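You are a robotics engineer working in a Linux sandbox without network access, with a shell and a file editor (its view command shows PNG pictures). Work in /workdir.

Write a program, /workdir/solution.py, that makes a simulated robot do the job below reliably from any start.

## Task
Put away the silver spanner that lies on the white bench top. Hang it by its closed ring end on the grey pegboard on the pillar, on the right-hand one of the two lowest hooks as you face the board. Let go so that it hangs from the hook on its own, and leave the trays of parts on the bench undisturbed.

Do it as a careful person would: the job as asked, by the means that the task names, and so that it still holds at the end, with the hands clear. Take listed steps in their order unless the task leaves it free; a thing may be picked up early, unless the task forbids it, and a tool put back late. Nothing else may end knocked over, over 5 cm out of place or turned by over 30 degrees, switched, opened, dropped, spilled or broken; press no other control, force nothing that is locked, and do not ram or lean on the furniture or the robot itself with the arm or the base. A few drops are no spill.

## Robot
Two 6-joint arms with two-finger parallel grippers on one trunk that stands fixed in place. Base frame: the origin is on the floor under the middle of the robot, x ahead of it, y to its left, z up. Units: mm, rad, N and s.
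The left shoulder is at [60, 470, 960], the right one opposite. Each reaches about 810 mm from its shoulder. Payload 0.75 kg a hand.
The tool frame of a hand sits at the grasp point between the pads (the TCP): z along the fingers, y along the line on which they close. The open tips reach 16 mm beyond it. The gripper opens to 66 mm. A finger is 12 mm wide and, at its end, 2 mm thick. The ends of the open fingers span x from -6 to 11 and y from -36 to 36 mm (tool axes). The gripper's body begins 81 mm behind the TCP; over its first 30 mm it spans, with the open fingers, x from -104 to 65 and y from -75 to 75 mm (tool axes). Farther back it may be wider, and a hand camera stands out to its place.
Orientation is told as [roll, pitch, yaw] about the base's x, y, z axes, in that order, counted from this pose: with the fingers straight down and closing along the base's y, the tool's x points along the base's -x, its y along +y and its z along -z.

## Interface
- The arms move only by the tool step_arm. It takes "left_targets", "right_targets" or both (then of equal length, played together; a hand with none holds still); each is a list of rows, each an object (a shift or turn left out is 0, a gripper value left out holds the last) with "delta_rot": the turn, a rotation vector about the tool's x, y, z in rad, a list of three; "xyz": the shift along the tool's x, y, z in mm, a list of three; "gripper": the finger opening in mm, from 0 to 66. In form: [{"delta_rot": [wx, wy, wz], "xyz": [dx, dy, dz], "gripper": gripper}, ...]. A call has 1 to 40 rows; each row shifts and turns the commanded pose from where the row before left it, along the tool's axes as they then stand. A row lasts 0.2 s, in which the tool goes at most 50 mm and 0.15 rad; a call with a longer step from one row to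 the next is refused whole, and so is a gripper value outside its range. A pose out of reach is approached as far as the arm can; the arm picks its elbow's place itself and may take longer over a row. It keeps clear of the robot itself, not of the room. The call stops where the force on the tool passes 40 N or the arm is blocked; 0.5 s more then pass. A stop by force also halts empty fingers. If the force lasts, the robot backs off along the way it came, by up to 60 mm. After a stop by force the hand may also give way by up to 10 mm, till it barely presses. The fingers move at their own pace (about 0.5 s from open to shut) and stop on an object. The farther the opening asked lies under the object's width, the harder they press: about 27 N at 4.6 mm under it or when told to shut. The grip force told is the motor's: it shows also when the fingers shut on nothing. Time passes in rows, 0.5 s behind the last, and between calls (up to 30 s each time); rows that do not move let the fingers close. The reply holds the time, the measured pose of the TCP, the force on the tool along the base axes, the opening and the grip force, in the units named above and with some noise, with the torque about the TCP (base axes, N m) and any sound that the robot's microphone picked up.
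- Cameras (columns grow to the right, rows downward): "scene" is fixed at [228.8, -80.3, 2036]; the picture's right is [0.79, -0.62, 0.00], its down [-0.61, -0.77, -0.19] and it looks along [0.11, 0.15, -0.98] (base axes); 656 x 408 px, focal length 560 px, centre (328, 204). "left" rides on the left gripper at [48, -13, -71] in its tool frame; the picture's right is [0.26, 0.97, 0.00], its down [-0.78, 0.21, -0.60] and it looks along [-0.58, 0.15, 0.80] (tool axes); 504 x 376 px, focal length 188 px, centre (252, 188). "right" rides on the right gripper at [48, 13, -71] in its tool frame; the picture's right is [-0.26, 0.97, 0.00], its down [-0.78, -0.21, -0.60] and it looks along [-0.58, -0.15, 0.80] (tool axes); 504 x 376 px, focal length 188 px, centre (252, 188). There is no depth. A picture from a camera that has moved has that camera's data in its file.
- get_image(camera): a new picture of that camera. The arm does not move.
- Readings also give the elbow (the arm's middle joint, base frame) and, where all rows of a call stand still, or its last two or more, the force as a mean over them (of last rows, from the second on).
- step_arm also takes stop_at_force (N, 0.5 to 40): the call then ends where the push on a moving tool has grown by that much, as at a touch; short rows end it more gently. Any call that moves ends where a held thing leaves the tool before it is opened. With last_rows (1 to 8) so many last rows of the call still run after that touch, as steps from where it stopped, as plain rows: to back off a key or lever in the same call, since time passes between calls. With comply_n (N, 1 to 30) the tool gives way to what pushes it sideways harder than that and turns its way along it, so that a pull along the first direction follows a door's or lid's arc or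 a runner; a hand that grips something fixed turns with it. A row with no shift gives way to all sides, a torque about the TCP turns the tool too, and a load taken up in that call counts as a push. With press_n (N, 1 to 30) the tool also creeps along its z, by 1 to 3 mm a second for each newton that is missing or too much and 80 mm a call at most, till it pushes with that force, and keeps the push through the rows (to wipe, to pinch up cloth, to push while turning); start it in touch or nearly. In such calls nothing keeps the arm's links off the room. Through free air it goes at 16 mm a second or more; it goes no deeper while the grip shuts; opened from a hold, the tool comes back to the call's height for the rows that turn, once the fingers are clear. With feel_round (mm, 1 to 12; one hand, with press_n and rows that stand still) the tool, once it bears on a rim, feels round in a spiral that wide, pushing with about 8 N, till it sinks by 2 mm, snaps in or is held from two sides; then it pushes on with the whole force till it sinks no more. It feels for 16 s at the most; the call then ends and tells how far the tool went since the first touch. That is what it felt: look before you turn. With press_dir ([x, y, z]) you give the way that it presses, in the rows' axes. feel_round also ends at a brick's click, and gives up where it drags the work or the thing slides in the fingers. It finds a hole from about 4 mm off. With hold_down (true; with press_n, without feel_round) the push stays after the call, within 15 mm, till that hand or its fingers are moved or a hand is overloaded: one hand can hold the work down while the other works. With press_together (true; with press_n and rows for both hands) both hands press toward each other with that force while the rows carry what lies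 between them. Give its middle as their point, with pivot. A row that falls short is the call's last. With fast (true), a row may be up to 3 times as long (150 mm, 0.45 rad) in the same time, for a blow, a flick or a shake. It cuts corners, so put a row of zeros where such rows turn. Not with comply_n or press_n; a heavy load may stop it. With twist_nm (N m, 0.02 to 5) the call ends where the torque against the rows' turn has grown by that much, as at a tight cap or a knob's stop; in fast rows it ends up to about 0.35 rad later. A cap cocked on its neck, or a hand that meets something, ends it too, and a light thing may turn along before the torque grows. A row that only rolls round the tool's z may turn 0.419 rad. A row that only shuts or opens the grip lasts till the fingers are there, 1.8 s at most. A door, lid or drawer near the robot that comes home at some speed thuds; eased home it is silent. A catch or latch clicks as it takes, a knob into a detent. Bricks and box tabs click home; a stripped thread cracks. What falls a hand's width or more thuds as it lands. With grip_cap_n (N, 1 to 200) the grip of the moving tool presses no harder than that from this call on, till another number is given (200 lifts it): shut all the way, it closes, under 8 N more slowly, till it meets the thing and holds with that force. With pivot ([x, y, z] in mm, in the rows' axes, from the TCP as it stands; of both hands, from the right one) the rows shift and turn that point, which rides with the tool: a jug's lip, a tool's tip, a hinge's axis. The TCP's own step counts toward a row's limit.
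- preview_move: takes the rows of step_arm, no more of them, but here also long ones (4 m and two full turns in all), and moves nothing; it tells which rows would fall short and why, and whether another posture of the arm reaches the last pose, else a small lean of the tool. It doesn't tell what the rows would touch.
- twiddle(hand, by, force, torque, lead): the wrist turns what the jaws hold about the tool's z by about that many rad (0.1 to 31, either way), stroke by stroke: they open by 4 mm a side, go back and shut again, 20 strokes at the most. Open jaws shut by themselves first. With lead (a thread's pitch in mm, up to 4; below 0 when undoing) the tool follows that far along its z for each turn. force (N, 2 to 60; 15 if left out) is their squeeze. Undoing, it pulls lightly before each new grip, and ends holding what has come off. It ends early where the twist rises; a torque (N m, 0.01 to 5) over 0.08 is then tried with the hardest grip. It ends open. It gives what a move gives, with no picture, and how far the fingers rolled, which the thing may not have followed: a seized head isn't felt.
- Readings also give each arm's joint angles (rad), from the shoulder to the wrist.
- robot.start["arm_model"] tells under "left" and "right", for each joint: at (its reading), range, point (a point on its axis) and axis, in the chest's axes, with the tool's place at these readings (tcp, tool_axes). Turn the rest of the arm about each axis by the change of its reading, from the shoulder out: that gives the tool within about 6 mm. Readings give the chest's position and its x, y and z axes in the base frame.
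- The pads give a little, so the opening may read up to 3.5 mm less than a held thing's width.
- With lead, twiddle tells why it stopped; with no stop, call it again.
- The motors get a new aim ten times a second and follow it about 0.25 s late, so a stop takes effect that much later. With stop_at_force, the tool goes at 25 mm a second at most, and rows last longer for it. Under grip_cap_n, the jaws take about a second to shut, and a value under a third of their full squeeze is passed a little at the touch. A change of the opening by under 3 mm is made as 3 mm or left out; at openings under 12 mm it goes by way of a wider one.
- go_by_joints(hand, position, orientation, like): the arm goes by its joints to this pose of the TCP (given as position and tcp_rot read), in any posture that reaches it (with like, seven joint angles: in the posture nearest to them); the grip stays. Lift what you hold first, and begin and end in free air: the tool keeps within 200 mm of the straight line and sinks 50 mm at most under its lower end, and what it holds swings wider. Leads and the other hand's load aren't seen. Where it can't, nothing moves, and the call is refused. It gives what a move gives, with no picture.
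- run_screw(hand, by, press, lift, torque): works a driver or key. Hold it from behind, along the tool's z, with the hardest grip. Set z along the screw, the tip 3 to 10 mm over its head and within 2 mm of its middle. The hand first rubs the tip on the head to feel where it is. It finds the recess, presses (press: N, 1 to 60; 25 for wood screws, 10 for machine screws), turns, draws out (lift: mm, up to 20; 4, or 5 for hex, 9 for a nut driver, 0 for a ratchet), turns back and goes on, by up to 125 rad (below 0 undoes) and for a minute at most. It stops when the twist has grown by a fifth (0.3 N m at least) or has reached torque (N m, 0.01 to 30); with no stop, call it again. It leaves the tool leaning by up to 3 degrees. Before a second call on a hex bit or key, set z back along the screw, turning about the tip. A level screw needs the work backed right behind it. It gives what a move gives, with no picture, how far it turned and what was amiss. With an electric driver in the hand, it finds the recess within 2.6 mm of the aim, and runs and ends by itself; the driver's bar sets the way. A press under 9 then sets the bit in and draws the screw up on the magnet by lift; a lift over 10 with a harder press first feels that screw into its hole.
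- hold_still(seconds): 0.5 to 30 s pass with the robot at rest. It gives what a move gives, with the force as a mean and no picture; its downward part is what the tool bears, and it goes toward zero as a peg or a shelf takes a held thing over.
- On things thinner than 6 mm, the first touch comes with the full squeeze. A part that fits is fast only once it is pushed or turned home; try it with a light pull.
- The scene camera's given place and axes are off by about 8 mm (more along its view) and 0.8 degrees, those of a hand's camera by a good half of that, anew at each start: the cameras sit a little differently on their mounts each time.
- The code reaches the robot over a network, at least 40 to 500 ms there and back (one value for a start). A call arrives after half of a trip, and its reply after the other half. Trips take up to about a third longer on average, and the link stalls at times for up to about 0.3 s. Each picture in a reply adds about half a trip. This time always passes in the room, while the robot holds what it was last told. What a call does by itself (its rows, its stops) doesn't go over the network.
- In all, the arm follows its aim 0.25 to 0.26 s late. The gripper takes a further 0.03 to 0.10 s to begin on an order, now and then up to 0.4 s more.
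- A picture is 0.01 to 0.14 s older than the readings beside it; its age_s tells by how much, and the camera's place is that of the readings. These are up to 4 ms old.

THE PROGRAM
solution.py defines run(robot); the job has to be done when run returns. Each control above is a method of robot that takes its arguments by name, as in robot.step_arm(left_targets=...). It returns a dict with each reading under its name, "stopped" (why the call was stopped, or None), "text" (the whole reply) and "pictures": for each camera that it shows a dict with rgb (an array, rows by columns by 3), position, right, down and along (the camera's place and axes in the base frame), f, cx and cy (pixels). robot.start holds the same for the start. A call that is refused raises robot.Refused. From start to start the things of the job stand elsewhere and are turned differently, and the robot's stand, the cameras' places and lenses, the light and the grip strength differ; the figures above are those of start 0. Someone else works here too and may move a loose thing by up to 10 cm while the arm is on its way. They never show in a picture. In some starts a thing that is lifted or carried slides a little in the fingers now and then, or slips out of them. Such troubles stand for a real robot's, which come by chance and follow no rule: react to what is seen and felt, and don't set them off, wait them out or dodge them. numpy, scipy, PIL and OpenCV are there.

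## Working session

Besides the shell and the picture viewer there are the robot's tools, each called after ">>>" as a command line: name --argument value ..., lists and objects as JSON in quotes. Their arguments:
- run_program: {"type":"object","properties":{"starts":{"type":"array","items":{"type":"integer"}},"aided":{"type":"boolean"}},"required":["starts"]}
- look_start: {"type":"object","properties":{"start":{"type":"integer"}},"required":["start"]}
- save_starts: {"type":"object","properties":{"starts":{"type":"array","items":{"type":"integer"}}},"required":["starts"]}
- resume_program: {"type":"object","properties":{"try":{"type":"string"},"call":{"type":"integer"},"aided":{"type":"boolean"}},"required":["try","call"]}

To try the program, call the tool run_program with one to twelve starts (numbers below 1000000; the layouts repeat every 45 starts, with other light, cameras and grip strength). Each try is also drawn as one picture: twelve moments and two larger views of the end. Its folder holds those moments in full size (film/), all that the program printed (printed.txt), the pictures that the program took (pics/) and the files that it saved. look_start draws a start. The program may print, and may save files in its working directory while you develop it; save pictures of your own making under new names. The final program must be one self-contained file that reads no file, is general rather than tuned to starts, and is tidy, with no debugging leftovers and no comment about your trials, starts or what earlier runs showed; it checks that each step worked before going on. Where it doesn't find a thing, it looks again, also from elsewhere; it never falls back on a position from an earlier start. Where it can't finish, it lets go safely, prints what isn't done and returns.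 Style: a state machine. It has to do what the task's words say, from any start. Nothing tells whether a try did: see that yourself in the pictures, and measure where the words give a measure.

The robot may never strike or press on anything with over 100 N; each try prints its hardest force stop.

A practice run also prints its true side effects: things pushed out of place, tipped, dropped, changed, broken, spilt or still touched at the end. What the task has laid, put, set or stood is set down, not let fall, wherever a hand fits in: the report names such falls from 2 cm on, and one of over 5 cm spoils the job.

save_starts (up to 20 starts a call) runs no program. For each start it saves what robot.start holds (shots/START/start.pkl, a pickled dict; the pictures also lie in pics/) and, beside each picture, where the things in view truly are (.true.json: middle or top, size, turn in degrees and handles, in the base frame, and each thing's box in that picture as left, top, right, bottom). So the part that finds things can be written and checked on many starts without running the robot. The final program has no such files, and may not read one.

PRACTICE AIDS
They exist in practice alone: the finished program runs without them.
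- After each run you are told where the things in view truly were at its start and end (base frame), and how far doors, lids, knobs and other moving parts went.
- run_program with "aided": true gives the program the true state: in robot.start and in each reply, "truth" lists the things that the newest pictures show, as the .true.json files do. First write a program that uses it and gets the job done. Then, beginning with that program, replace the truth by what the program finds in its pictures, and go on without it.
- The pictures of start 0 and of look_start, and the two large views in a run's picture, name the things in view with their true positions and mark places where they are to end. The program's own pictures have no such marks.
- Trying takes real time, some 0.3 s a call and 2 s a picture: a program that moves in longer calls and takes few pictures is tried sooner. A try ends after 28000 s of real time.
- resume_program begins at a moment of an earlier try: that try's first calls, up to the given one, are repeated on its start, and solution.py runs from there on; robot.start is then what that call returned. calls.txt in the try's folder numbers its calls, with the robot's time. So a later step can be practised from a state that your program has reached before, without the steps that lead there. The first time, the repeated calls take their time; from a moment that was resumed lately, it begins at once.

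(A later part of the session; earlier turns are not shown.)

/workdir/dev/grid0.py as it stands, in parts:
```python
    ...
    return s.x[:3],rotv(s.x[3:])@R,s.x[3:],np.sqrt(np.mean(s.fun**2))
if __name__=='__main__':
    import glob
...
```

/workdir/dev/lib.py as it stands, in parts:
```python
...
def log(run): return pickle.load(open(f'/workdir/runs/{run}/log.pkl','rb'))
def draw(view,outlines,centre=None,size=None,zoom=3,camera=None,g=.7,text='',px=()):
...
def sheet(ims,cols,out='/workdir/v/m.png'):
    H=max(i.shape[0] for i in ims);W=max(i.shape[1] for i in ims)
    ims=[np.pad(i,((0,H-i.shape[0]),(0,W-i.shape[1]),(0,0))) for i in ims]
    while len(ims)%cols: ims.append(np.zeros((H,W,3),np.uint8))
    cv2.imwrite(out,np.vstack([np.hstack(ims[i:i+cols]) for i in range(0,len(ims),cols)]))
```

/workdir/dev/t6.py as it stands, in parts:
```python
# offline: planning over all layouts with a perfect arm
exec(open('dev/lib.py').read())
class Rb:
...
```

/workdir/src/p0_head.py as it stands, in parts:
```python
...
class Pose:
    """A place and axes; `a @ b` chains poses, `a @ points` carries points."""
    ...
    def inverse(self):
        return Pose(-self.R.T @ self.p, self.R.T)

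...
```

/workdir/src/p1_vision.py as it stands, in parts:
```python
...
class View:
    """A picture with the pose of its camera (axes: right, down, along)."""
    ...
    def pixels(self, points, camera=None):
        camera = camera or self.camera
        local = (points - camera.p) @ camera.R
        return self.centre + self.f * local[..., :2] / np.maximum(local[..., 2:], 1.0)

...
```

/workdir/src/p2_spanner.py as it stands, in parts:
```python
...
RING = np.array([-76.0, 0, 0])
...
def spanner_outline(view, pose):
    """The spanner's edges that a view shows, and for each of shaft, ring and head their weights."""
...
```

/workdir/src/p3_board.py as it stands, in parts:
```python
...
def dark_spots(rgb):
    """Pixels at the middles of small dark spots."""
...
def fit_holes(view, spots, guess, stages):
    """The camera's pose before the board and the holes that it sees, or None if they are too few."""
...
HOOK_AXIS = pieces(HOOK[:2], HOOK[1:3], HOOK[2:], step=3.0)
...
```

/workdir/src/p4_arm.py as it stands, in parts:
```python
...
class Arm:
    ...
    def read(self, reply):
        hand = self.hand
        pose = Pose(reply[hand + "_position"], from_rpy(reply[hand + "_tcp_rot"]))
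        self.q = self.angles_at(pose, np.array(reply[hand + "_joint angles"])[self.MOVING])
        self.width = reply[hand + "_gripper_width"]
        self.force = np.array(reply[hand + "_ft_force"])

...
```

>>> run_program --starts '[28,16,6,13,2,14]' --aided true

```text
start 28: the program ran to its end; ended at 282 s after 116 calls; force stops 0; side effects: none; picture: runs/012_start28/film.png
truly, at the start (base frame, mm): spanner middle [706.0, -290.0, 804.0], turned 91.0 degrees; bottom right pegboard hook top [429.0, 141.0, 1227.0], turned -90.0 degrees
truly, at the end (base frame, mm): spanner middle [429.0, 142.0, 1145.0], turned 164.0 degrees; bottom right pegboard hook top [429.0, 141.0, 1227.0], turned -90.0 degrees
truly, parts that move: machine fan switch turns from 0 (shut) to 90 (open) degrees: -0 at the start, -0 to -0 on the way, -0 at the end; arbor press ram slides from 0 (shut) to 86 (open) mm: -0 at the start, -0 to -0 on the way, -0 at the end
Trouble in pull_closer: the fingertips have not come down in their place.
The spanner hangs on the hook.
find_boar find_hook find_span pick_up pull_clos recover find_span pick_up pull_clos find_span pick_up hand_over go_to_hoo thread let_go check_han t=281

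start 16: the program ran to its end; ended at 192 s after 88 calls; force stops 0; side effects: none; picture: runs/012_start16/film.png
truly, at the start (base frame, mm): spanner middle [431.0, -112.0, 804.0], turned 79.0 degrees; bottom right pegboard hook top [229.0, 141.0, 1227.0], turned -90.0 degrees
truly, at the end (base frame, mm): spanner middle [431.0, -112.0, 804.0], turned 79.0 degrees; bottom right pegboard hook top [229.0, 141.0, 1227.0], turned -90.0 degrees
truly, parts that move: machine fan switch turns from 0 (shut) to 90 (open) degrees: -0 at the start, -0 to -0 on the way, -0 at the end
Trouble in find_hook: the left arm does not get to its posture.
Trouble in find_hook: the left arm does not get to its posture.
Trouble in find_hook: the left arm does not get to its posture.
Trouble in find_hook: the left arm does not get to its posture.
Trouble in find_hook: the left arm does not get to its posture.
Trouble in find_hook: the left arm does not get to its posture.
Trouble in find_hook: the left arm does not get to its posture.
Not done: the spanner is not seen to hang on the hook.
find_boar find_hook recover find_boar find_hook recover find_boar find_hook recover find_boar find_hook recover find_boar find_hook recover find_boar find_hook recover find_boar find_hook recover give_up t=192

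start 6: the program ran to its end; ended at 229 s after 92 calls; force stops 0; side effects: none; picture: runs/012_start6/film.png
truly, at the start (base frame, mm): spanner middle [627.0, -312.0, 804.0], turned 152.0 degrees; bottom right pegboard hook top [429.0, 41.0, 1227.0], turned -90.0 degrees
truly, at the end (base frame, mm): spanner middle [425.0, 42.0, 1145.0], turned 163.0 degrees; bottom right pegboard hook top [429.0, 41.0, 1227.0], turned -90.0 degrees; machine fan switch middle [682.0, -110.0, 1255.0], turned to -0.0 degrees (shut 0.0, open 90.0)
truly, parts that move: machine fan switch turns from 0 (shut) to 90 (open) degrees: -0 at the start, -0 to -0 on the way, -0 at the end; aisle fan switch turns from 0 (shut) to 90 (open) degrees: 0 at the start, 0 to 0 on the way, 0 at the end
Trouble in pick_up: the spanner is no longer where it lay.
The spanner hangs on the hook.
find_boar find_hook find_span pick_up recover find_span pick_up hand_over go_to_hoo thread let_go check_han t=229

start 13: the program ran to its end; ended at 326 s after 123 calls; force stops 0; side effects: none; picture: runs/012_start13/film.png
truly, at the start (base frame, mm): spanner middle [689.0, -262.0, 804.0], turned 89.0 degrees; bottom right pegboard hook top [479.0, 91.0, 1227.0], turned -90.0 degrees
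truly, at the end (base frame, mm): spanner middle [477.0, 91.0, 1145.0], turned 180.0 degrees; bottom right pegboard hook top [479.0, 91.0, 1227.0], turned -90.0 degrees; machine fan switch middle [732.0, -60.0, 1255.0], turned to -0.0 degrees (shut 0.0, open 90.0)
truly, parts that move: machine fan switch turns from 0 (shut) to 90 (open) degrees: -0 at the start, -0 to -0 on the way, -0 at the end; aisle fan switch turns from 0 (shut) to 90 (open) degrees: 0 at the start, 0 to 0 on the way, 0 at the end
Trouble in thread: the board's holes do not show.
The spanner hangs on the hook.
find_boar find_hook find_span pick_up pull_clos find_span pick_up hand_over go_to_hoo thread recover go_to_hoo thread let_go check_han t=326

start 2: the program ran to its end; ended at 298 s after 147 calls; force stops 0; side effects: none; picture: runs/012_start2/film.png
truly, at the start (base frame, mm): spanner middle [535.0, -173.0, 804.0], turned 85.0 degrees; bottom right pegboard hook top [379.0, 191.0, 1227.0], turned -90.0 degrees
truly, at the end (base frame, mm): spanner middle [379.0, 192.0, 1145.0], turned 169.0 degrees; bottom right pegboard hook top [379.0, 191.0, 1227.0], turned -90.0 degrees
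truly, parts that move: machine fan switch turns from 0 (shut) to 90 (open) degrees: -0 at the start, -0 to -0 on the way, -0 at the end
Trouble in thread: the ring has missed the wire.
Trouble in let_go: the spanner is not to be seen in the left hand.
The spanner hangs on the hook.
find_boar find_hook find_span pick_up hand_over go_to_hoo thread recover go_to_hoo thread let_go recover go_to_hoo thread let_go check_han t=298

start 14: the program ran to its end; ended at 268 s after 128 calls; force stops 0; side effects: none; picture: runs/012_start14/film.png
truly, at the start (base frame, mm): spanner middle [645.0, -151.0, 804.0], turned -48.0 degrees; bottom right pegboard hook top [429.0, 91.0, 1227.0], turned -90.0 degrees
truly, at the end (base frame, mm): spanner middle [425.0, 91.0, 1145.0], turned 178.0 degrees; bottom right pegboard hook top [429.0, 91.0, 1227.0], turned -90.0 degrees; machine fan switch middle [682.0, -60.0, 1255.0], turned to -0.0 degrees (shut 0.0, open 90.0)
truly, parts that move: machine fan switch turns from 0 (shut) to 90 (open) degrees: -0 at the start, -0 to -0 on the way, -0 at the end; aisle fan switch turns from 0 (shut) to 90 (open) degrees: 0 at the start, 0 to 0 on the way, 0 at the end
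Trouble in pick_up: the right arm stopped: stopped in row 7 (right hand): the held thing left the tool; the commanded pose is now the measured one.
The spanner hangs on the hook.
find_boar find_hook find_span pick_up pull_clos find_span pick_up recover find_span pick_up hand_over go_to_hoo thread let_go check_han t=268
```

```bash
cd /workdir; sed -n '/== find_hook/,$p' runs/012_start16/log.txt | head -16 | cut -c1-190; echo; sed -n '/== pull_closer/,/== hand_over/p' runs/012_start28/log.txt | cut -c1-190
```

```text
[22] == find_hook
[27]   mv r 18 [ 250. -260. 1130.] err [-2.3  1.   4. ] [ 1.7 -0.1  0.5] q [ 1.53 -0.51  2.16 -1.15  1.43 -1.46] lag [ 11.  19.  12. -11.   5.  11.] F [-1.  3. -6.] w 65.9
[35]   mv l 12 [ 114.  591. 1280.] err [-13.4  -0.8   1.3] [ 0.6 -2.4  0.3] q [-0.15 -1.04  1.67 -0.61  1.75 -0.25] lag [ 6. -6.  0. -6.  6.  5.] F [ 1. -1. 11.] w 65.9
[38]   mv l 19 [ 73. 491. 992.] err [18.1  4.2 34.9] [-0.7 -8.   8. ] q [ 0.43 -1.29  2.44 -0.2   1.91 -0.44] lag [-133.   34. -117.  -68.  -43.   -9.] F [ 5. -2.  9.] w 65.9
[44]   mv l 20 [  41.  310. 1238.] err [ 6.8  1.7 30.7] [-0.5 -8.3  7.4] q [ 0.49 -1.13  1.89  0.81  1.54 -0.99] lag [-739.    2. -115.  422.  308. -422.] F [ -6.  -2. -12.] w 65.9
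[46]   mv l 17 [   2.  320. 1066.] err [ 53.9  -9.1 181.7] [-44.5   7.4  35.2] q [-0.35 -1.06  1.81  1.15  2.19 -1.41] lag [-2249.  -345.  -345.  1117.   566.  -799.] F [-5. -3.  4.] w 65.9
[48]   mv l 10 [   5.  289. 1354.] err [  52.1   25.2 -103.4] [28.3 14.6 25.9] q [-0.12 -1.05  1.81  1.04  2.04 -1.32] lag [-674.  -57.   89. -128.  558.   94.] F [-6.  0.  2.] w 65.9
[48] PRINT Trouble in find_hook: the left arm does not get to its posture.
[48] == recover
[49]    grip left 65.9 65.9
[50]    grip right 65.9 65.9
[50] == find_board
[54]   mv r 12 [ 108.  -41. 1202.] err [ 1.2 -0.6 -3.4] [-0.3  0.2 -0.2] q [ 1.93  0.01  1.86 -1.82  1.42 -1.21] lag [ 1. -0. 19. -1.  6. -2.] F [  4. -13.  -3.] w 65.9
[54] look 3 right find_board [431.0, -112.0, 804.0] 79.0 1
[54]    sight_board True [ 271.55   67.15 1012.05] [-0.14  0.46  0.55  1.7   2.21 -0.92] 120
[57]   mv r 7 [  47.  -61. 1187.] err [-1.6  3.5 -4. ] [-0.9 -0.7 -0.3] q [ 2.08 -0.06  2.04 -1.91  1.38 -1.54] lag [ 0. 37. -5. -1.  8.  2.] F [-8. 14.  0.] w 65.9

[74] == pull_closer
[74]    plan_touch 3.52 [ 0.31  0.76  1.29 -0.69  0.35  0.86]
[78]    grip right 66 65.9
[83]   mv r 22 [ 701. -276.  868.] err [ 1.9 -2.   1.5] [-0.4 -0.4  0.3] q [ 0.3   0.76  1.28 -0.7   0.34  0.85] lag [-3. -3. -5. -5.  7.  5.] F [3. 3. 4.] w 65.9
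[83] look 8 right pull_closer [706.0, -290.0, 804.0] 91.0 1
[83]    follow_lying [ 716.3 -281.   794. ] 93 [0.55 0.61 0.42 0.64]
[86]   mv r 9 [ 737. -280.  829.] err [-2.   1.  -2.1] [-0.2  0.3  0.2] q [ 0.3   0.95  1.05 -0.67  0.41  0.84] lag [ 2. -4. 12. -7. -1.  2.] F [-24.  -8.   6.] w 65.9
[88]   mv r 2 [ 737. -280.  829.] err [-0.1 -0.5 -0.7] [-0.2  0.3 -0.1] q [ 0.29  0.95  1.04 -0.66  0.41  0.84] lag [  3.  -3.   8.   1.   6. -10.] F [-11.  -3.   6.] w 65.9
[88] look 9 right pull_closer [706.0, -290.0, 804.0] 91.0 1
[88]    follow_lying [ 720.6 -280.6  793. ] 91 [0.56 0.92 0.49 0.19]
[91]   mv r 6 [ 741. -280.  814.] err [-1.5 -0.5 -2.6] [ 0.4  0.5 -0. ] q [ 0.3   1.    1.01 -0.7   0.42  0.9 ] lag [ -5.  -5.  14.  14.  -4. -22.] F [-22.  -8.   6.] w 65.9
[92]   mv r 2 [ 741. -280.  811.] err [-0.6 -1.  -1.1] [ 0.3  0.4 -0.6] q [ 0.3   1.01  1.   -0.71  0.43  0.92] lag [ -3.  -4.   6.   7.   7. -10.] F [-11.  -4.   5.] w 65.9
[94]   mv r 3 [ 741. -280.  808.] err [0.1 0.2 1. ] [ 0.4  0.  -0.3] q [ 0.3   1.01  1.   -0.73  0.42  0.94] lag [-2. -6.  4. -1.  9. -5.] F [-8. -3.  7.] w 65.9
[96]   mv r 3 [ 741. -280.  805.] err [0.6 0.8 4. ] [ 0.5 -0.3 -0.2] q [ 0.3   1.01  1.   -0.74  0.41  0.95] lag [ -2. -11.   6.  -4.   6.  -2.] F [-2. -2.  7.] w 65.9
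[97]   mv r 1 [ 742. -279.  809.] err [ 0.3  0.2 -0.3] [-0.2 -0.   0.4] q [ 0.3   1.01  1.   -0.74  0.41  0.94] lag [ -3.  -3.   5.   1.   3. -15.] F [-1. -0.  5.] w 65.9
[97] look 10 right pull_closer [706.0, -290.0, 804.0] 91.0 1
[97]    follow_lying [ 728.7 -302.4  794.8] 96 [0.54 0.49 0.59 0.53]
[97] PRINT Trouble in pull_closer: the fingertips have not come down in their place.
[97] == recover
[99]    grip left 65.9 65.9
[100]    grip right 65.9 65.9
[103]   mv r 7 [ 723. -284.  849.] err [ -2.1   0.5 -15.5] [ 0.2  1.2 -0.1] q [ 0.3   0.88  1.15 -0.75  0.4   0.96] lag [ -3.  45.  -7.  10.   4. -15.] F [ 23.   6. -10.] w 65.9
[103] == find_spanner
[104]    grip right 66 65.9
[107]   mv r 10 [ 733. -223.  939.] err [-0.8 -1.  -1.7] [ 0.7  0.7 -0.5] q [ 0.33  0.77  1.13 -0.47  0.21  1.35] lag [ -3.  44.  10.  13.   9. -17.] F [ 6.  1. -6.] w 65.9
[112]   mv r 16 [ 661. -345.  908.] err [ 1.7 -3.5  2.7] [-1.  -0.7  0. ] q [0.06 0.68 1.11 0.4  1.   1.33] lag [ 1. 40.  7. -6. -3.  3.] F [ 6.  0. -7.] w 65.9
[112] look 11 right find_spanner [706.0, -290.0, 804.0] 91.0 1
[112]    find_lying [ 712.5 -270.5  789. ] 93 [0.47 0.86 0.54 0.  ] | [ 791.6 -342.   792.9] 3 [0.19 0.13 0.53 0.26] |
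[112] == pick_up
[112]    plan_touch inf None
[112] == pull_closer
[112]    plan_touch 4.36 [ 0.31  0.78  1.26 -0.77  0.38  0.97]
[116]    grip right 66 65.9
[121]   mv r 21 [ 705. -278.  862.] err [-0.1  0.8  3.1] [-0.7 -0.4  0.6] q [ 0.32  0.77  1.26 -0.78  0.38  0.96] lag [-2. -4. -4. -1.  8. -2.] F [ 1. -0.  5.] w 65.9
[121] look 12 right pull_closer [706.0, -290.0, 804.0] 91.0 1
[121]    follow_lying [ 719.2 -269.4  787.5] 93 [0.46 0.83 0.14 0.38]
[124]   mv r 10 [ 740. -268.  822.] err [-1.1 -1.6 -2.4] [ 0.3  0.5 -0.4] q [ 0.31  0.99  1.   -0.64  0.43  0.83] lag [ 0. -4. 11.  1.  1. -3.] F [-25.  -9.   6.] w 65.9
[126]   mv r 2 [ 740. -268.  822.] err [ 0.5 -0.8 -0.8] [ 0.6  0.  -0.6] q [ 0.31  0.99  0.99 -0.66  0.42  0.85] lag [-3. -1.  9. -1.  9. -2.] F [-21.  -8.   5.] w 65.9
[126] look 13 right pull_closer [706.0, -290.0, 804.0] 91.0 1
[126]    follow_lying [ 721.6 -276.2  787.9] 93 [0.49 0.58 0.26 0.63]
[129]   mv r 6 [ 742. -275.  809.] err [-0.1  1.8  0.5] [ 0.3 -0.1  0.1] q [ 0.3   1.01  0.99 -0.69  0.4   0.88] lag [ 2. -4. 10. -2.  4.  1.] F [-22.  -8.   6.] w 65.9
[130]   mv r 3 [ 742. -275.  806.] err [0.3 1.9 2.6] [ 0.2 -0.2  0.3] q [ 0.3   1.02  0.98 -0.68  0.4   0.87] lag [  1.  -7.   7.  10.   3. -14.] F [-18.  -5.   8.] w 65.9
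[132]   mv r 3 [ 742. -275.  803.] err [0.8 1.9 5.6] [ 0.1 -0.3  0.2] q [ 0.3   1.02  0.98 -0.7   0.4   0.88] lag [  2. -11.   4.   8.  12. -14.] F [-21.  -7.  10.] w 65.9
[133]   mv r 1 [ 743. -273.  809.] err [ 0.3 -0.1 -0.1] [-0.2 -0.1  0.2] q [ 0.3   1.02  0.98 -0.7   0.4   0.88] lag [-1. -3.  4. -4.  6. -6.] F [-14.  -5.   5.] w 65.9
[133] look 14 right pull_closer [706.0, -290.0, 804.0] 91.0 1
[133]    follow_lying [ 720.7 -278.4  790.8] 97 [0.62 0.79 0.45 0.63]
[140]   mv r 26 [ 611. -281.  806.] err [3.1 0.7 7.2] [-0.  -0.5  0.5] q [ 0.38  0.65  1.73 -1.94  0.37  2.22] lag [ -6.  28. -10.   9.  -7. -25.] F [16.  5. -8.] w 65.9
[143]   mv r 6 [ 623. -280.  838.] err [-1.3  1.7  0.4] [0.1 0.1 0.1] q [ 0.38  0.61  1.7  -1.71  0.35  1.98] lag [ 3. 35. 11.  8.  7. -9.] F [-2.  0. -9.] w 65.9
[143] == find_spanner
[144]    grip right 66 65.9
[150]   mv r 25 [ 576. -319.  923.] err [0.3 0.5 0.6] [-0.3 -0.1 -0. ] q [0.15 0.59 1.15 0.3  1.36 1.55] lag [ 3. 38.  5. -7.  2.  2.] F [-2.  0. -8.] w 65.9
[150] look 15 right find_spanner [591.0, -295.0, 804.0] 91.0 1
[150]    find_lying [ 593.6 -279.4  796.6] 94 [0.58 0.71 0.53 0.57] | [ 679.9 -403.   786.3] -67 [0.13 0.66 0.17 0.07] |
[150] == pick_up
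[150]    plan_touch 1.82 [ 0.22  0.66  1.24  0.4   1.19 -1.44]
[155]    grip right 48 48.0
[164]   mv r 37 [ 567. -266.  871.] err [ 2.  -0.2  1.1] [-0.  -0.2 -0.5] q [ 0.22  0.66  1.23  0.4   1.19 -1.43] lag [ -3.  -2. -11. -10.   8.  10.] F [1. 0. 5.] w 48.0
[164] look 16 right pick_up [591.0, -295.0, 804.0] 91.0 1
[164]    follow_lying [ 598.1 -280.2  800.2] 96 [0.55 0.61 0.   0.5 ]
[167]   mv r 8 [ 595. -257.  836.] err [-0.9  0.7 -0. ] [0.  0.1 0.3] q [ 0.22  0.82  1.05  0.4   1.23 -1.46] lag [-1. -3.  3. -7.  5.  7.] F [-26.  -6.   1.] w 48.0
[167] look 17 right pick_up [591.0, -295.0, 804.0] 91.0 1
[167]    follow_lying [ 598.2 -280.5  798.8] 95 [0.51 0.5  0.   0.51]
[170]   mv r 6 [ 596. -258.  821.] err [-0.7  0.5 -0.2] [ 0.1  0.1 -0.1] q [ 0.22  0.84  1.07  0.41  1.18 -1.45] lag [ 0. -3. -8. -8.  9.  1.] F [3. 1. 5.] w 48.0
[171]   mv r 2 [ 596. -258.  818.] err [-0.1 -0.3 -1.5] [0.1 0.  0.2] q [ 0.22  0.85  1.07  0.41  1.17 -1.46] lag [-1. -0. -7. -6.  7.  2.] F [2. 1. 4.] w 48.0
[173]   mv r 2 [ 596. -258.  815.] err [ 0.2 -0.4  0.3] [ 0.   0.1 -0.1] q [ 0.22  0.85  1.07  0.41  1.17 -1.46] lag [-2. -3. -8. -5. 11.  1.] F [-2. -1.  4.] w 48.0
[174]   mv r 2 [ 596. -258.  812.] err [ 0.4 -0.7  1.6] [-0.  -0.1 -0.1] q [ 0.22  0.85  1.07  0.41  1.17 -1.46] lag [ -3.  -6. -10.  -7.  11.  10.] F [5. 1. 8.] w 48.0
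[176]   mv r 3 [ 596. -258.  809.] err [ 0.5 -0.8  4.6] [ 0.1 -0.1 -0.1] q [ 0.22  0.85  1.07  0.41  1.17 -1.46] lag [ -4. -10. -12. -10.  17.  11.] F [ 5. -0. 12.] w 48.3
[177]   mv r 1 [ 596. -259.  814.] err [-0.   0.1 -0.1] [ 0.  -0.  -0.1] q [ 0.22  0.85  1.07  0.41  1.16 -1.46] lag [ -2.  -3.  -9. -10.   8.   9.] F [-1. -2.  8.] w 48.2
[177] look 18 right pick_up [591.0, -295.0, 804.0] 91.0 1
[177]    follow_lying [ 598.  -280.9  797.9] 95 [0.57 0.56 0.   0.57]
[179]    grip right 0 13.4
[182]   mv r 6 [ 596. -258.  838.] err [-0.7 -1.1 -5.1] [-0.3  0.3  0. ] q [ 0.22  0.82  1.06  0.4   1.21 -1.44] lag [-2. 46.  5. -7.  2. -1.] F [ -1.  -1. -10.] w 13.3
[184]   mv r 7 [ 567. -271.  903.] err [-0.4 -0.6  1.4] [ 0.2 -0.1 -0.4] q [ 0.21  0.61  1.2   0.39  1.28 -1.41] lag [ 1. 40. -3. -4. -3.  2.] F [25.  6. -3.] w 13.3
[184] == hand_over
```

```bash
cd /workdir && sed -n '/== thread/,$p' runs/012_start2/log.txt | grep -v '^\S*   mv\|see_board' | cut -c1-170; echo;  sed -n '/== thread/,/== recover/p' runs/012_start13/log.txt | cut -c1-170
```

```text
[148] == thread
[148] look 15 left thread [238.0, 193.0, 1228.0] 179.0 133
[148]    find_held [ 238.3  192.  1226. ] 179 [0.73 0.56 0.83 0.6 ] ring off [ 1.4 -0.3 -0.7] ang 1.16
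[148]    see_ring stage 0 ring [-138.9    0.9   38.3] err [-0.   0.9 -4. ] wire 59.17 pitch 46 inhand [40.3  0.9 19.1] [-0.93 -0.02 -0.37]
[151] look 16 left thread [271.0, 194.0, 1211.0] -179.0 137
[151]    find_held [ 271.9  193.4 1208.6] -179 [0.71 0.58 0.81 0.56] ring off [-0.1 -0.1  0.1] ang 0.28
[151]    see_ring stage 1 ring [-102.1    3.8   17.5] err [-3.3  3.8  2.2] wire 18.52 pitch 50 inhand [40.4  0.9 19. ] [-0.93 -0.02 -0.36]
[153] look 17 left thread [273.0, 192.0, 1207.0] -180.0 138
[153]    find_held [ 273.4  191.  1205.2] -179 [0.74 0.6  0.85 0.55] ring off [ 0.3  0.  -0.2] ang 0.45
[153]    see_ring stage 1 ring [-100.5    0.9   13.2] err [-1.8  0.9 -2. ] wire 13.86 pitch 50 inhand [40.3  1.  19.4] [-0.93 -0.01 -0.37]
[155] look 18 left thread [273.0, 192.0, 1208.0] 180.0 138
[155]    find_held [ 273.9  191.3 1205.7] 180 [0.73 0.59 0.84 0.56] ring off [-0.3 -0.   0.2] ang 0.2
[155]    see_ring stage 1 ring [-99.7   0.6  14.2] err [-0.9  0.6 -1. ] wire 14.14 pitch 50 inhand [40.4  1.  19.1] [-0.93 -0.02 -0.36]
[157] look 19 left thread [282.0, 191.0, 1192.0] -180.0 136
[157]    find_held [ 282.   190.5 1189.3] -180 [0.75 0.6  0.87 0.55] ring off [-0.8  0.   0.7] ang 1.67
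[157]    see_ring stage 2 ring [-94.1   0.1   0.2] err [-3.   0.1 -1.1] wire 3.19 pitch 48 inhand [40.6  0.9 18. ] [-0.94 -0.02 -0.34]
[159] look 20 left thread [281.0, 195.0, 1193.0] 179.0 135
[159]    find_held [ 281.8  193.7 1189.6] 180 [0.73 0.64 0.85 0.44] ring off [-1.5 -0.2  1.3] ang 3.4
[159]    see_ring stage 2 ring [-95.    2.8   1.2] err [-4.   2.8 -0. ] wire 4.5 pitch 47 inhand [41.   1.1 16.1] [-0.96 -0.01 -0.29]
[161] look 21 left thread [297.0, 196.0, 1180.0] 178.0 121
[161]    find_held [ 284.6  196.7 1186.8] 177 [0.47 0.56 0.55 0.11] ring off [-5.3 -0.6  3.2] ang 3.78
[161]    see_ring stage 3 ring [-93.3   3.9  -0.1] err [-6.6  3.9  6.5] wire 4.72 pitch 47 inhand [41.4  1.2 10. ] [-0.94 -0.06 -0.33]
[164] look 22 left thread [310.0, 191.0, 1164.0] 177.0 107
[164]    find_held [ 290.3  191.  1169.3] 179 [0.52 0.57 0.63 0.09] ring off [-8.9 -0.8  2.6] ang 9.37
[164]    see_ring stage 3 ring [-96.7   0.2  -9.2] err [-10.    0.2  -2.6] wire 10.02 pitch 37 inhand [39.9  1.   0.7] [-0.98 -0.06 -0.21]
[164] PRINT Trouble in thread: the ring has missed the wire.
[164] == recover
[166]    grip left 0 9.4
[167]    grip right 48 48.2
[177] == go_to_hook
[177] look 23 left go_to_hook [262.0, 188.0, 1217.0] -172.0 105
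[177]    find_held [ 242.8  189.1 1218.6] 180 [0.46 0.45 0.57 0.09] ring off [-5.8 -0.6  0.1] ang 10.5
[181] == thread
[181] look 24 left thread [257.0, 194.0, 1225.0] -178.0 115
[181]    find_held [ 258.8  183.1 1220.2] -159 [0.57 0.31 0.76 0.26] ring off [-2.2  0.2  5.5] ang 22.74
[181]    see_ring stage 0 ring [-143.3    4.9   48. ] err [-4.5  4.9  5.6] wire 68.86 pitch 24 inhand [39.3  0.8 -9.5] [-0.95  0.13  0.29]
[188] look 25 left thread [274.0, 202.0, 1216.0] 170.0 140
[188]    find_held [ 274.5  202.2 1210.4] 171 [0.6  0.77 0.64 0.24] ring off [-0.1  0.   0.2] ang 8.1
[188]    see_ring stage 1 ring [-101.     1.6   17.6] err [-2.2  1.6  2.4] wire 17.71 pitch 51 inhand [39.3  0.7 -9.7] [-0.96 -0.01  0.28]
[192] look 26 left thread [278.0, 190.0, 1208.0] 179.0 139
[192]    find_held [ 277.7  190.  1202.6] -180 [0.63 0.83 0.67 0.21] ring off [ 0.   0.1 -0.2] ang 0.33
[192]    see_ring stage 1 ring [-98.2  -0.5  11.6] err [ 0.6 -0.5 -3.6] wire 11.17 pitch 51 inhand [39.2  0.7 -9.5] [-0.96 -0.01  0.28]
[194] look 27 left thread [277.0, 192.0, 1213.0] 179.0 138
[194]    find_held [ 277.   191.9 1207.8] -180 [0.64 0.81 0.69 0.25] ring off [-0.   0.   0.1] ang 0.57
[194]    see_ring stage 1 ring [-99.2   0.6  17.3] err [-0.4  0.6  2. ] wire 16.52 pitch 49 inhand [39.2  0.6 -9.6] [-0.96 -0.01  0.29]
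[196] look 28 left thread [282.0, 193.0, 1196.0] 180.0 139
[196]    find_held [ 281.8  192.4 1190.8] -180 [0.63 0.8  0.68 0.24] ring off [-0.  -0.1  0.1] ang 0.73
[196]    see_ring stage 2 ring [-93.8   1.2  -0. ] err [-2.8  1.2 -1.3] wire 3.3 pitch 50 inhand [39.2  0.7 -9.7] [-0.96 -0.01  0.29]
[198] look 29 left thread [283.0, 193.0, 1196.0] 179.0 139
[198]    find_held [ 282.8  192.7 1190.4] 180 [0.64 0.82 0.68 0.23] ring off [-0.   0.1 -0.1] ang 0.8
[198]    see_ring stage 2 ring [-93.1   1.6  -0.5] err [-2.1  1.6 -1.7] wire 3.09 pitch 50 inhand [39.2  0.6 -9.6] [-0.96 -0.01  0.29]
[201] look 30 left thread [293.0, 194.0, 1184.0] 180.0 133
[201]    find_held [ 293.   194.3 1178.6] 180 [0.6  0.74 0.67 0.2 ] ring off [-0.  -0.1  0.2] ang 1.36
[201]    see_ring stage 3 ring [-89.2   2.6  -5.9] err [-2.5  2.6  0.8] wire 3.22 pitch 44 inhand [39.2  0.7 -9.8] [-0.96 -0.01  0.29]
[203] look 31 left thread [294.0, 192.0, 1182.0] 180.0 133
[203]    find_held [ 294.2  191.8 1176.1] -180 [0.62 0.75 0.69 0.23] ring off [ 0.   0.  -0.1] ang 0.13
[203]    see_ring stage 3 ring [-88.4   1.4  -7.9] err [-1.7  1.4 -1.3] wire 2.52 pitch 44 inhand [39.2  0.7 -9.7] [-0.96 -0.01  0.29]
[208] look 32 left thread [316.0, 194.0, 1161.0] 179.0 118
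[208]    find_held [ 316.8  192.8 1154.5] 180 [0.6  0.71 0.66 0.27] ring off [ 0.9 -0.1 -1.7] ang 0.79
[208]    see_ring stage 4 ring [-79.8   1.5 -18.9] err [ 1.4  1.5 -5.1] wire 3.99 pitch 29 inhand [38.6  1.  -7.9] [-0.96 -0.    0.28]
[210] look 33 left thread [313.0, 193.0, 1165.0] 179.0 117
[210]    find_held [ 314.1  191.8 1159.3] -180 [0.59 0.72 0.66 0.19] ring off [0.  0.  0.3] ang 0.31
[210]    see_ring stage 4 ring [-83.7   1.  -13.6] err [-2.6  1.   0.1] wire 1.31 pitch 28 inhand [38.9  1.  -8.1] [-0.96 -0.    0.28]
[215] look 34 left thread [343.0, 194.0, 1155.0] 175.0 102
[215]    find_held [ 343.4  193.1 1149.3] 178 [0.51 0.78 0.55 0.04] ring off [-0.3 -0.2 -0.1] ang 1.87
[215]    see_ring stage 5 ring [-72.7   1.8 -15.9] err [-1.6  1.8 -0.1] wire 1.86 pitch 14 inhand [38.6  1.2 -8.4] [-0.96 -0.01  0.27]
[219] look 35 left thread [381.0, 196.0, 1150.0] 97.0 90
[219]    find_held [ 382.5  195.9 1144.5] 145 [0.49 0.6  0.47 0.36] ring off [0.1 0.2 0.1] ang 2.31
[219]    see_ring stage 6 ring [-49.2   3.4 -18.4] err [-0.1  3.4 -1.3] wire 3.59 pitch 2 inhand [38.8  1.  -8.3] [-0.96 -0.02  0.28]
[221] look 36 left thread [378.0, 193.0, 1149.0] -167.0 91
[221]    find_held [ 379.2  193.  1144.2] 177 [0.47 0.64 0.43 0.37] ring off [-0.1 -0.   0. ] ang 0.08
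[221]    see_ring stage 6 ring [-51.6   2.4 -18.5] err [-2.6  2.4 -1.4] wire 2.86 pitch 2 inhand [38.8  1.  -8.4] [-0.96 -0.02  0.28]
[221] == let_go
[224] look 37 left let_go [379.0, 193.0, 1148.0] -162.0 90
[224]    find_held [ 380.7  193.  1142.8] 179 [0.43 0.63 0.37 0.36] ring off [ 0.4  0.1 -0.3] ang 0.25
[224]    find_held [ 380.6  193.  1142.7] 180 [0.43 0.63 0.37 0.35] ring off [ 0.7  0.1 -0.4] ang 0.71
[224] PRINT Trouble in let_go: the spanner is not to be seen in the left hand.
[224] == recover
[226]    grip left 0 9.4
[227]    grip right 48.2 48.2
[247] == go_to_hook
[247] look 38 left go_to_hook [239.0, 191.0, 1235.0] -180.0 134
[247]    find_held [ 239.8  190.9 1229.9] -180 [0.62 0.77 0.68 0.22] ring off [0.1 0.  1.4] ang 0.53
[253] == thread
[253] look 39 left thread [244.0, 225.0, 1234.0] 146.0 134
[253]    find_held [ 249.1  222.5 1225.4] 145 [0.63 0.83 0.73 0.01] ring off [-0.2 -0.1  1. ] ang 5.91
[253]    see_ring stage 0 ring [-143.3    3.3   42.3] err [-4.5  3.3 -0.1] wire 65.17 pitch 40 inhand [ 39.8   0.7 -10.5] [-0.93  0.01  0.37]
[256] look 40 left thread [280.0, 230.0, 1221.0] 146.0 145
[256]    find_held [ 282.   227.8 1212.4] 148 [0.66 0.84 0.79 0.  ] ring off [ 0.   0.2 -0.6] ang 2.82
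[256]    see_ring stage 1 ring [-100.3    4.    16.9] err [-1.5  4.   1.6] wire 17.12 pitch 53 inhand [39.6  0.7 -9.9] [-0.95  0.02  0.33]
[259] look 41 left thread [283.0, 226.0, 1217.0] 145.0 143
[259]    find_held [ 283.4  225.3 1212. ] 146 [0.65 0.88 0.71 0.15] ring off [-0.1 -0.2  0.1] ang 3.49
[259]    see_ring stage 1 ring [-99.1  -0.2  14.6] err [-0.3 -0.2 -0.6] wire 14.11 pitch 54 inhand [ 39.6   0.9 -10. ] [-0.96 -0.01  0.28]
[261] look 42 left thread [292.0, 226.0, 1198.0] 145.0 139
[261]    find_held [ 291.5  226.1 1193.1] 146 [0.62 0.78 0.67 0.25] ring off [ 0.1  0.3 -0.7] ang 0.8
[261]    see_ring stage 2 ring [-93.2   1.8  -0.2] err [-2.2  1.8 -1.4] wire 3.18 pitch 50 inhand [39.3  0.8 -9.3] [-0.96 -0.01  0.27]
[263] look 43 left thread [292.0, 225.0, 1198.0] 145.0 139
[263]    find_held [ 292.   224.8 1192.5] 146 [0.65 0.86 0.67 0.27] ring off [-0.1 -0.   0.3] ang 0.64
[263]    see_ring stage 2 ring [-92.7   1.   -0.7] err [-1.7  1.  -1.9] wire 2.59 pitch 51 inhand [39.4  0.8 -9.6] [-0.96 -0.01  0.28]
[266] look 44 left thread [300.0, 222.0, 1186.0] 146.0 133
[266]    find_held [ 300.2  222.9 1181.1] 147 [0.61 0.72 0.68 0.22] ring off [-0.1 -0.1  0.4] ang 0.53
[266]    see_ring stage 3 ring [-88.3   1.5  -5.9] err [-1.7  1.5  0.7] wire 1.89 pitch 45 inhand [ 39.5   0.8 -10. ] [-0.96 -0.02  0.28]
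[271] look 45 left thread [320.0, 213.0, 1163.0] 146.0 117
[271]    find_held [ 320.7  212.9 1158.1] 148 [0.61 0.74 0.65 0.3 ] ring off [ 0.3  0.  -0.4] ang 0.85
[271]    see_ring stage 4 ring [-81.5   1.5 -16.1] err [-0.3  1.5 -2.4] wire 1.83 pitch 28 inhand [39.4  0.8 -9.5] [-0.96 -0.01  0.28]
[273] look 46 left thread [319.0, 213.0, 1162.0] 147.0 118
[273]    find_held [ 319.7  212.  1157.7] 148 [0.59 0.78 0.66 0.11] ring off [ 0.2 -0.1 -0.1] ang 0.81
[273]    see_ring stage 4 ring [-81.9   0.4 -17. ] err [-0.7  0.4 -3.3] wire 2.06 pitch 29 inhand [39.5  0.9 -9.3] [-0.96 -0.    0.28]
[278] look 47 left thread [342.0, 204.0, 1155.0] 151.0 105
[278]    find_held [ 342.9  203.6 1149.8] 154 [0.51 0.79 0.51 0.15] ring off [ 3.1 -0.8 -1.8] ang 4.12
[278]    see_ring stage 5 ring [-70.3   2.7 -17.6] err [ 0.7  2.7 -1.9] wire 3.21 pitch 18 inhand [39.5  1.5 -5.7] [-0.98 -0.02  0.21]
[281] look 48 left thread [346.0, 203.0, 1152.0] 141.0 101
[281]    find_held [ 347.5  202.1 1146.6] 147 [0.54 0.79 0.56 0.14] ring off [ 0.3  0.1 -0.1] ang 1.48
[281]    see_ring stage 5 ring [-70.2   1.2 -19.3] err [ 0.8  1.2 -3.6] wire 3.73 pitch 14 inhand [39.6  1.4 -5.4] [-0.98 -0.02  0.21]
[285] look 49 left thread [380.0, 197.0, 1150.0] 89.0 90
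[285]    find_held [ 381.1  196.3 1145.6] 123 [0.55 0.63 0.57 0.38] ring off [-1.4  0.1  0.8] ang 1.53
[285]    see_ring stage 6 ring [-51.8   3.2 -16.6] err [-2.7  3.2  0.5] wire 3.26 pitch 2 inhand [40.   1.3 -7. ] [-0.97 -0.03  0.23]
[287] look 50 left thread [381.0, 194.0, 1148.0] 111.0 91
[287]    find_held [ 382.2  193.4 1143.3] 137 [0.52 0.58 0.52 0.42] ring off [ 0.1  0.2 -0.1] ang 1.94
[287]    see_ring stage 6 ring [-50.    0.8 -19.2] err [-1.   0.8 -2.1] wire 2.31 pitch 2 inhand [39.9  1.1 -6.8] [-0.97 -0.03  0.22]
[287] == let_go
[289] look 51 left let_go [380.0, 194.0, 1146.0] 118.0 91
[289]    find_held [ 381.4  193.  1141.4] 145 [0.54 0.64 0.54 0.4 ] ring off [ 0.3 -0.2 -0. ] ang 1.61
[289]    see_ring stage 6 ring [-50.3  -0.2 -21.5] err [-1.3 -0.2 -4.4] wire 4.43 pitch 1 inhand [40.   1.3 -6.6] [-0.98 -0.02  0.22]
[292]    grip left 22 22.3
[293]    grip left 60 60.5
[293] == check_hanging
[296] look 52 left check_hanging [379.0, 192.0, 1145.0] 169.0 92
[296]    find_held [ 386.6  190.  1136.3] 168 [0.58 0.75 0.45 0.52] ring off [12.7 -2.9 -7.1] ang 8.21
[298] PRINT The spanner hangs on the hook.

[230] == thread
[230] look 21 left thread [335.0, 122.0, 1239.0] 158.0 141
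[230]    find_held [ 335.6   95.  1224.3] 158 [0.62 0.66 0.73 0.2 ] ring off [-0.  -0.3 -0.7] ang 4.77
[230] PRINT Trouble in thread: the board's holes do not show.
[230] == recover
[266] == thread
[266] look 23 left thread [336.0, 117.0, 1242.0] 159.0 140
[266]    find_held [ 334.3   95.2 1224.9] 158 [0.61 0.63 0.72 0.23] ring off [-0.4  0.1 -0. ] ang 1.42
[266]    see_board [-3.5 -3.9 -4.7] [ 1.1  0.4 -0.9]
[266]    see_ring stage 0 ring [-138.     3.9   44.5] err [0.8 3.9 2.2] wire 62.57 pitch 46 inhand [41.   1.4 17.5] [-0.97  0.02 -0.26]
[270]   mv l 10 [ 389.   87. 1226.] err [-2.3  1.4  0.3] [-0.2  0.3  0.3] q [ 1.12  0.16  1.07 -0.8   1.36 -2.46] lag [ 13.  -2.  15. -17.   6.   7.] F [ -9.  19. -16.] w
[270] look 24 left thread [367.0, 117.0, 1219.0] 157.0 145
[270]    find_held [ 364.9   96.2 1200.9] 156 [0.67 0.64 0.81 0.22] ring off [ 0.1  0.  -0.1] ang 1.03
[270]    see_board [-1.2 -3.3 -5.1] [ 0.9  0.6 -0.9]
[270]    see_ring stage 1 ring [-105.3    0.1   14.8] err [-6.5  0.1 -0.4] wire 18.28 pitch 51 inhand [41.   1.4 17.6] [-0.96  0.02 -0.27]
[273]   mv l 3 [ 392.   88. 1225.] err [ 0.  -0.6 -3.3] [0.4 0.8 0. ] q [ 1.11  0.16  1.09 -0.79  1.33 -2.47] lag [11. 35. -7. -6. 15. -1.] F [  8. -19.  12.] w 9.2
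[273] look 25 left thread [372.0, 116.0, 1214.0] 156.0 145
[273]    find_held [ 364.6   98.2 1204.1] 155 [0.65 0.41 0.81 0.4 ] ring off [-1.4  0.2  1. ] ang 6.31
[273]    see_board [-1.2 -3.  -5.1] [ 0.9  0.6 -0.9]
[273]    see_ring stage 1 ring [-102.    -1.4   11.3] err [-3.2 -1.4 -4. ] wire 13.51 pitch 57 inhand [41.   1.3 15.9] [-0.93 -0.03 -0.37]
[277]   mv l 9 [ 396.   86. 1220.] err [-0.  -0.9 -1.6] [ 0.1 -0.2 -0.3] q [ 1.13  0.11  1.23 -0.92  1.21 -2.31] lag [ 4. 33.  3. -4.  6.  3.] F [ 10. -19.  11.] w 9.2
[277] look 26 left thread [377.0, 113.0, 1207.0] 156.0 138
[277]    find_held [ 378.9   91.4 1188.3] 156 [0.68 0.62 0.81 0.34] ring off [ 1.1 -0.1 -0.3] ang 9.29
[277]    see_board [-0.8 -3.4 -5.4] [ 1.   0.4 -0.7]
[277]    see_ring stage 1 ring [-100.2   -1.6   12.6] err [-1.4 -1.6 -2.7] wire 13.2 pitch 41 inhand [41.3  1.3 17. ] [-0.97  0.02 -0.22]
[281]   mv l 11 [ 392.   88. 1226.] err [ 0.2 -0.2  0.4] [-0.7  0.2 -0.1] q [ 1.1   0.17  1.04 -0.73  1.36 -2.5 ] lag [  8.  -6.  21. -10.  -6.   6.] F [ -9.  18. -17.] w
[281] look 27 left thread [371.0, 117.0, 1220.0] 157.0 147
[281]    find_held [ 370.5   94.8 1199.7] 156 [0.65 0.65 0.78 0.21] ring off [ 0.1 -0.2 -0.2] ang 2.92
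[281]    see_board [-1.2 -3.2 -5.1] [ 0.9  0.6 -1. ]
[281]    see_ring stage 1 ring [-100.3   -1.4   14.2] err [-1.5 -1.4 -1.1] wire 14.47 pitch 52 inhand [41.2  1.5 17.2] [-0.97  0.02 -0.23]
[284]   mv l 5 [ 399.   88. 1212.] err [ 1.4  0.9 -0.6] [ 0.2 -0.2  0.1] q [ 1.1   0.18  1.08 -0.79  1.34 -2.47] lag [ 6. -6.  8. -7.  1.  3.] F [ 1. -2.  7.] w 9.2
[284] look 28 left thread [379.0, 117.0, 1205.0] 157.0 145
[284]    find_held [ 379.6   96.8 1184. ] 156 [0.69 0.65 0.85 0.23] ring off [-0.2  0.2  0.4] ang 2.94
[284]    see_board [-1.5 -3.  -5.2] [ 0.8  0.5 -1. ]
[284]    see_ring stage 2 ring [-91.8   0.3   0.1] err [-0.8  0.3 -1.1] wire 1.29 pitch 49 inhand [41.3  1.3 16.8] [-0.97  0.02 -0.22]
[288]   mv l 7 [ 405.   87. 1200.] err [-0.5  0.8  4.3] [-0.1  0.2  0.1] q [ 1.09  0.12  1.23 -0.85  1.2  -2.35] lag [  6.  33. -10.   1.  13.  -9.] F [  7. -17.   9.] w 
[288] look 29 left thread [384.0, 116.0, 1194.0] 157.0 141
[288]    find_held [ 385.5   94.5 1175.7] 156 [0.67 0.66 0.83 0.12] ring off [-0.1 -0.   0.1] ang 0.54
[288]    see_board [-0.1 -2.8 -4.8] [ 0.8  0.6 -0.9]
[288]    see_ring stage 3 ring [-90.9   0.   -4. ] err [-4.2  0.   2.6] wire 2.41 pitch 45 inhand [41.3  1.3 16.7] [-0.97  0.02 -0.23]
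[290]   mv l 2 [ 407.   87. 1200.] err [ 2.1  0.2 -1.9] [ 0.1 -0.2  0. ] q [ 1.09  0.13  1.26 -0.87  1.18 -2.32] lag [ 2. -5. -2. -5.  5. -4.] F [ 1. -1.  6.] w 9.2
[290] look 30 left thread [389.0, 115.0, 1188.0] 157.0 140
[290]    find_held [ 392.1   93.8 1167.8] 156 [0.64 0.69 0.75 0.21] ring off [-0.2  0.1  0.3] ang 2.34
[290]    see_board [ 0.3 -2.5 -4.5] [ 0.8  0.7 -0.9]
[290]    see_ring stage 3 ring [-87.1  -0.4  -9.6] err [-0.4 -0.4 -3. ] wire 1.86 pitch 42 inhand [41.5  1.2 16.4] [-0.98  0.03 -0.2 ]
[295]   mv l 15 [ 419.   84. 1185.] err [-0.1  0.2  5.5] [-0.1 -0.7 -0.6] q [ 1.11  0.09  1.49 -1.21  1.   -1.94] lag [  1.  25.  -2. -14.  -5.  -8.] F [ 13. -22.  10.] w
[295] look 31 left thread [404.0, 109.0, 1173.0] 157.0 126
[295]    find_held [ 407.1   87.  1157.5] 157 [0.61 0.6  0.78 0.07] ring off [ 0.5 -0.1 -0.4] ang 2.63
[295]    see_board [-0.3 -2.6 -4.8] [ 0.8  0.2 -0.6]
[295]    see_ring stage 4 ring [-83.   -0.9  -9.8] err [-1.8 -0.9  4. ] wire 1.9 pitch 31 inhand [41.2  1.3 17. ] [-0.97  0.02 -0.24]
[298]   mv l 4 [ 420.   84. 1183.] err [1.  0.6 4.9] [ 0.3 -0.7 -0.1] q [ 1.11  0.1   1.51 -1.3   1.01 -1.87] lag [ -1.  -9.  -9. -22.  -8. -17.] F [10. -8. 13.] w 9.2
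[298] look 32 left thread [407.0, 109.0, 1170.0] 156.0 124
[298]    find_held [ 411.    87.1 1155.4] 156 [0.59 0.61 0.74 0.09] ring off [-0.5  0.1  0.4] ang 1.21
[298]    see_board [-0.2 -2.5 -5.4] [ 0.8  0.  -0.5]
[298]    see_ring stage 4 ring [-83.   -0.3  -9.1] err [-1.8 -0.3  4.6] wire 1.97 pitch 27 inhand [41.4  1.2 16.4] [-0.97  0.03 -0.23]
[303]   mv l 16 [ 440.   80. 1175.] err [-2.8  1.3 -0.1] [-0.9  0.4  0.3] q [ 1.09  0.15  1.65 -1.68  1.   -1.42] lag [  8. -15.  -4. -13.   2.  -7.] F [-1. -4. 11.] w 9.
[303] look 33 left thread [428.0, 102.0, 1153.0] 160.0 111
[303]    find_held [ 435.6   79.6 1140.5] 160 [0.58 0.7  0.69 0.07] ring off [ 1.1 -0.2 -0.1] ang 1.19
[303]    see_board [ 0.6 -2.2 -5.6] [ 0.7 -0.1 -0.3]
[303]    see_ring stage 5 ring [-75.2   0.4 -17.1] err [-4.2  0.4 -1.3] wire 1.67 pitch 13 inhand [41.4  1.3 17.5] [-0.97  0.03 -0.23]
[306]   mv l 3 [ 440.   80. 1175.] err [ 1.2  1.1 -0.3] [-0.3  0.1  0.4] q [ 1.09  0.17  1.63 -1.68  1.02 -1.45] lag [  6. -12.  13. -16.   1.   5.] F [-8. 15. -1.] w 9.2
[306] look 34 left thread [432.0, 102.0, 1153.0] 159.0 111
[306]    find_held [ 439.4   80.1 1139.9] 157 [0.56 0.69 0.65 0.09] ring off [-0.5  0.1  0.2] ang 0.51
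[306]    see_board [ 0.5 -2.2 -6.2] [ 0.7 -0.2 -0.2]
[306]    see_ring stage 5 ring [-72.    0.4 -17.1] err [-1.   0.4 -1.4] wire 1.49 pitch 13 inhand [41.5  1.2 16.9] [-0.97  0.03 -0.22]
[311]   mv l 12 [ 470.   77. 1170.] err [ 1.1  1.6 -0.7] [-0.2  0.1  0.2] q [ 1.03  0.27  1.62 -1.95  1.07 -1.18] lag [  3. -12.  14. -11.  -4.  -2.] F [-9. 13.  1.] w 9.
[311] look 35 left thread [468.0, 97.0, 1146.0] 158.0 99
[311]    find_held [ 474.9   75.3 1135.2] 147 [0.57 0.53 0.73 0.11] ring off [-0.4  0.  -0.2] ang 0.95
[311]    see_board [ 1.5 -1.4 -6.3] [ 0.5  0.2 -0.4]
[311]    see_ring stage 6 ring [-50.7   0.1 -19.4] err [-1.7  0.1 -2.3] wire 2.4 pitch 2 inhand [41.4  1.2 16.6] [-0.97  0.03 -0.23]
[313]   mv l 2 [ 471.   77. 1170.] err [ 1.2  1.3 -0.6] [ 0.  -0.3  0.2] q [ 1.03  0.28  1.6  -1.94  1.08 -1.19] lag [ -0. -10.  16. -22.  -1.  12.] F [-7. 15.  1.] w 9.2
[313] look 36 left thread [469.0, 97.0, 1146.0] 158.0 99
[313]    find_held [ 476.5   75.  1135. ] 139 [0.55 0.52 0.71 0.08] ring off [-0.3  0.1  0. ] ang 1.69
[313]    see_board [ 1.4 -1.6 -6.5] [ 0.4  0.1 -0.3]
[313]    see_ring stage 6 ring [-50.1   0.1 -19.5] err [-1.   0.1 -2.3] wire 2.4 pitch 1 inhand [41.5  1.1 16.3] [-0.98  0.03 -0.22]
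[313] == let_go
[316]   mv l 4 [ 471.   77. 1166.] err [-1.3  1.7  4. ] [ 0.2 -0.5  0.5] q [ 1.03  0.26  1.63 -1.95  1.07 -1.18] lag [  5.  19.  -6. -12.   5. -13.] F [  8. -15.   5.] w 
[316] look 37 left let_go [466.0, 98.0, 1146.0] 155.0 100
[316]    find_held [ 472.5   76.4 1135.7] 147 [0.57 0.55 0.72 0.12] ring off [ 0.5 -0.2 -0.1] ang 1.98
[316]    see_board [ 1.5 -1.3 -6. ] [ 0.5  0.1 -0.2]
[316]    see_ring stage 6 ring [-52.1   0.2 -19.3] err [-3.   0.2 -2.2] wire 2.4 pitch 3 inhand [41.3  1.3 16.7] [-0.97  0.03 -0.24]
[319]    grip left 22 22.3
[321]    grip left 60 60.2
[321] == check_hanging
[323]   mv l 6 [ 421.   83. 1160.] err [ 2.   0.9 -8.4] [0.4 1.  0.7] q [ 1.12  0.2   1.76 -1.91  1.18 -1.15] lag [-1. 35. -3. -5. -0. -4.] F [ 10. -18.  -1.] w 60.2
[323] look 38 left check_hanging [477.0, 91.0, 1145.0] 180.0 92
[323]    see_board [-0.8 -1.8 -5.5] [ 0.5  0.  -0.3]
[323]    find_held [ 471.    73.  1136.6] 165 [0.57 0.56 0.6  0.56] ring off [ 1.4 -2.2  0.9] ang 5.72
[326]   mv l 4 [ 372.   86. 1151.] err [-0.   1.4  1.5] [-0.2 -0.1  0. ] q [ 1.24  0.14  1.87 -1.89  1.29 -1.13] lag [-2. 30. -0. -9. -3. -2.] F [  8. -16.  -1.] w 60.2
[326] PRINT The spanner hangs on the hook.
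```

```bash
cd /workdir && cat > dev/th.py <<'EOF'
# overlay of hook model and ring fit on threading pictures
exec(open('dev/lib.py').read())
import re
def V(e): return View(e['pic'],Pose(*e['cam']))
def corner(run):
    l=[l for l in open(f'runs/{run}/log.txt') if 'sight_board True' in l][-1]
    return np.array(re.search(r'\[([-\d\. ]+)\]',l[l.index('True'):]).group(1).split(),float)
def board(run,e):
    v=V(e); f=fit_holes(v,dark_spots(v.rgb),Pose(corner(run)).inverse()@v.camera,[(11,330),(7,330),(4,450),(3,450)])
    return f and (v.camera@f[0].inverse(),f[1])
if __name__=='__main__':
  ims=[]
  for a in sys.argv[1:]:
    run,idx=a.split(':'); Lg=log(run)
    for i in map(int,idx.split(',')):
        e=Lg[i]; v=V(e); b=board(run,e); S=Pose(*e['fits'][-1][:2]); ol=[S@spanner_outline(v,S)[0]]
        if b: ol+=[b[0]@(HOOK_AXIS+[0,75,225]),b[0]@b[1]]
        ims.append(draw(v,ol,centre=v.pixels(S@RING)+[0,-5],size=130,zoom=3.5,g=.6,text=f'{run} {i}'))
  sheet(ims,4)
EOF
python3 dev/th.py 012_start2:17,18,19,20,21,22,27,28 011_start11:24,25,26,27
```

```text
(no output)
```

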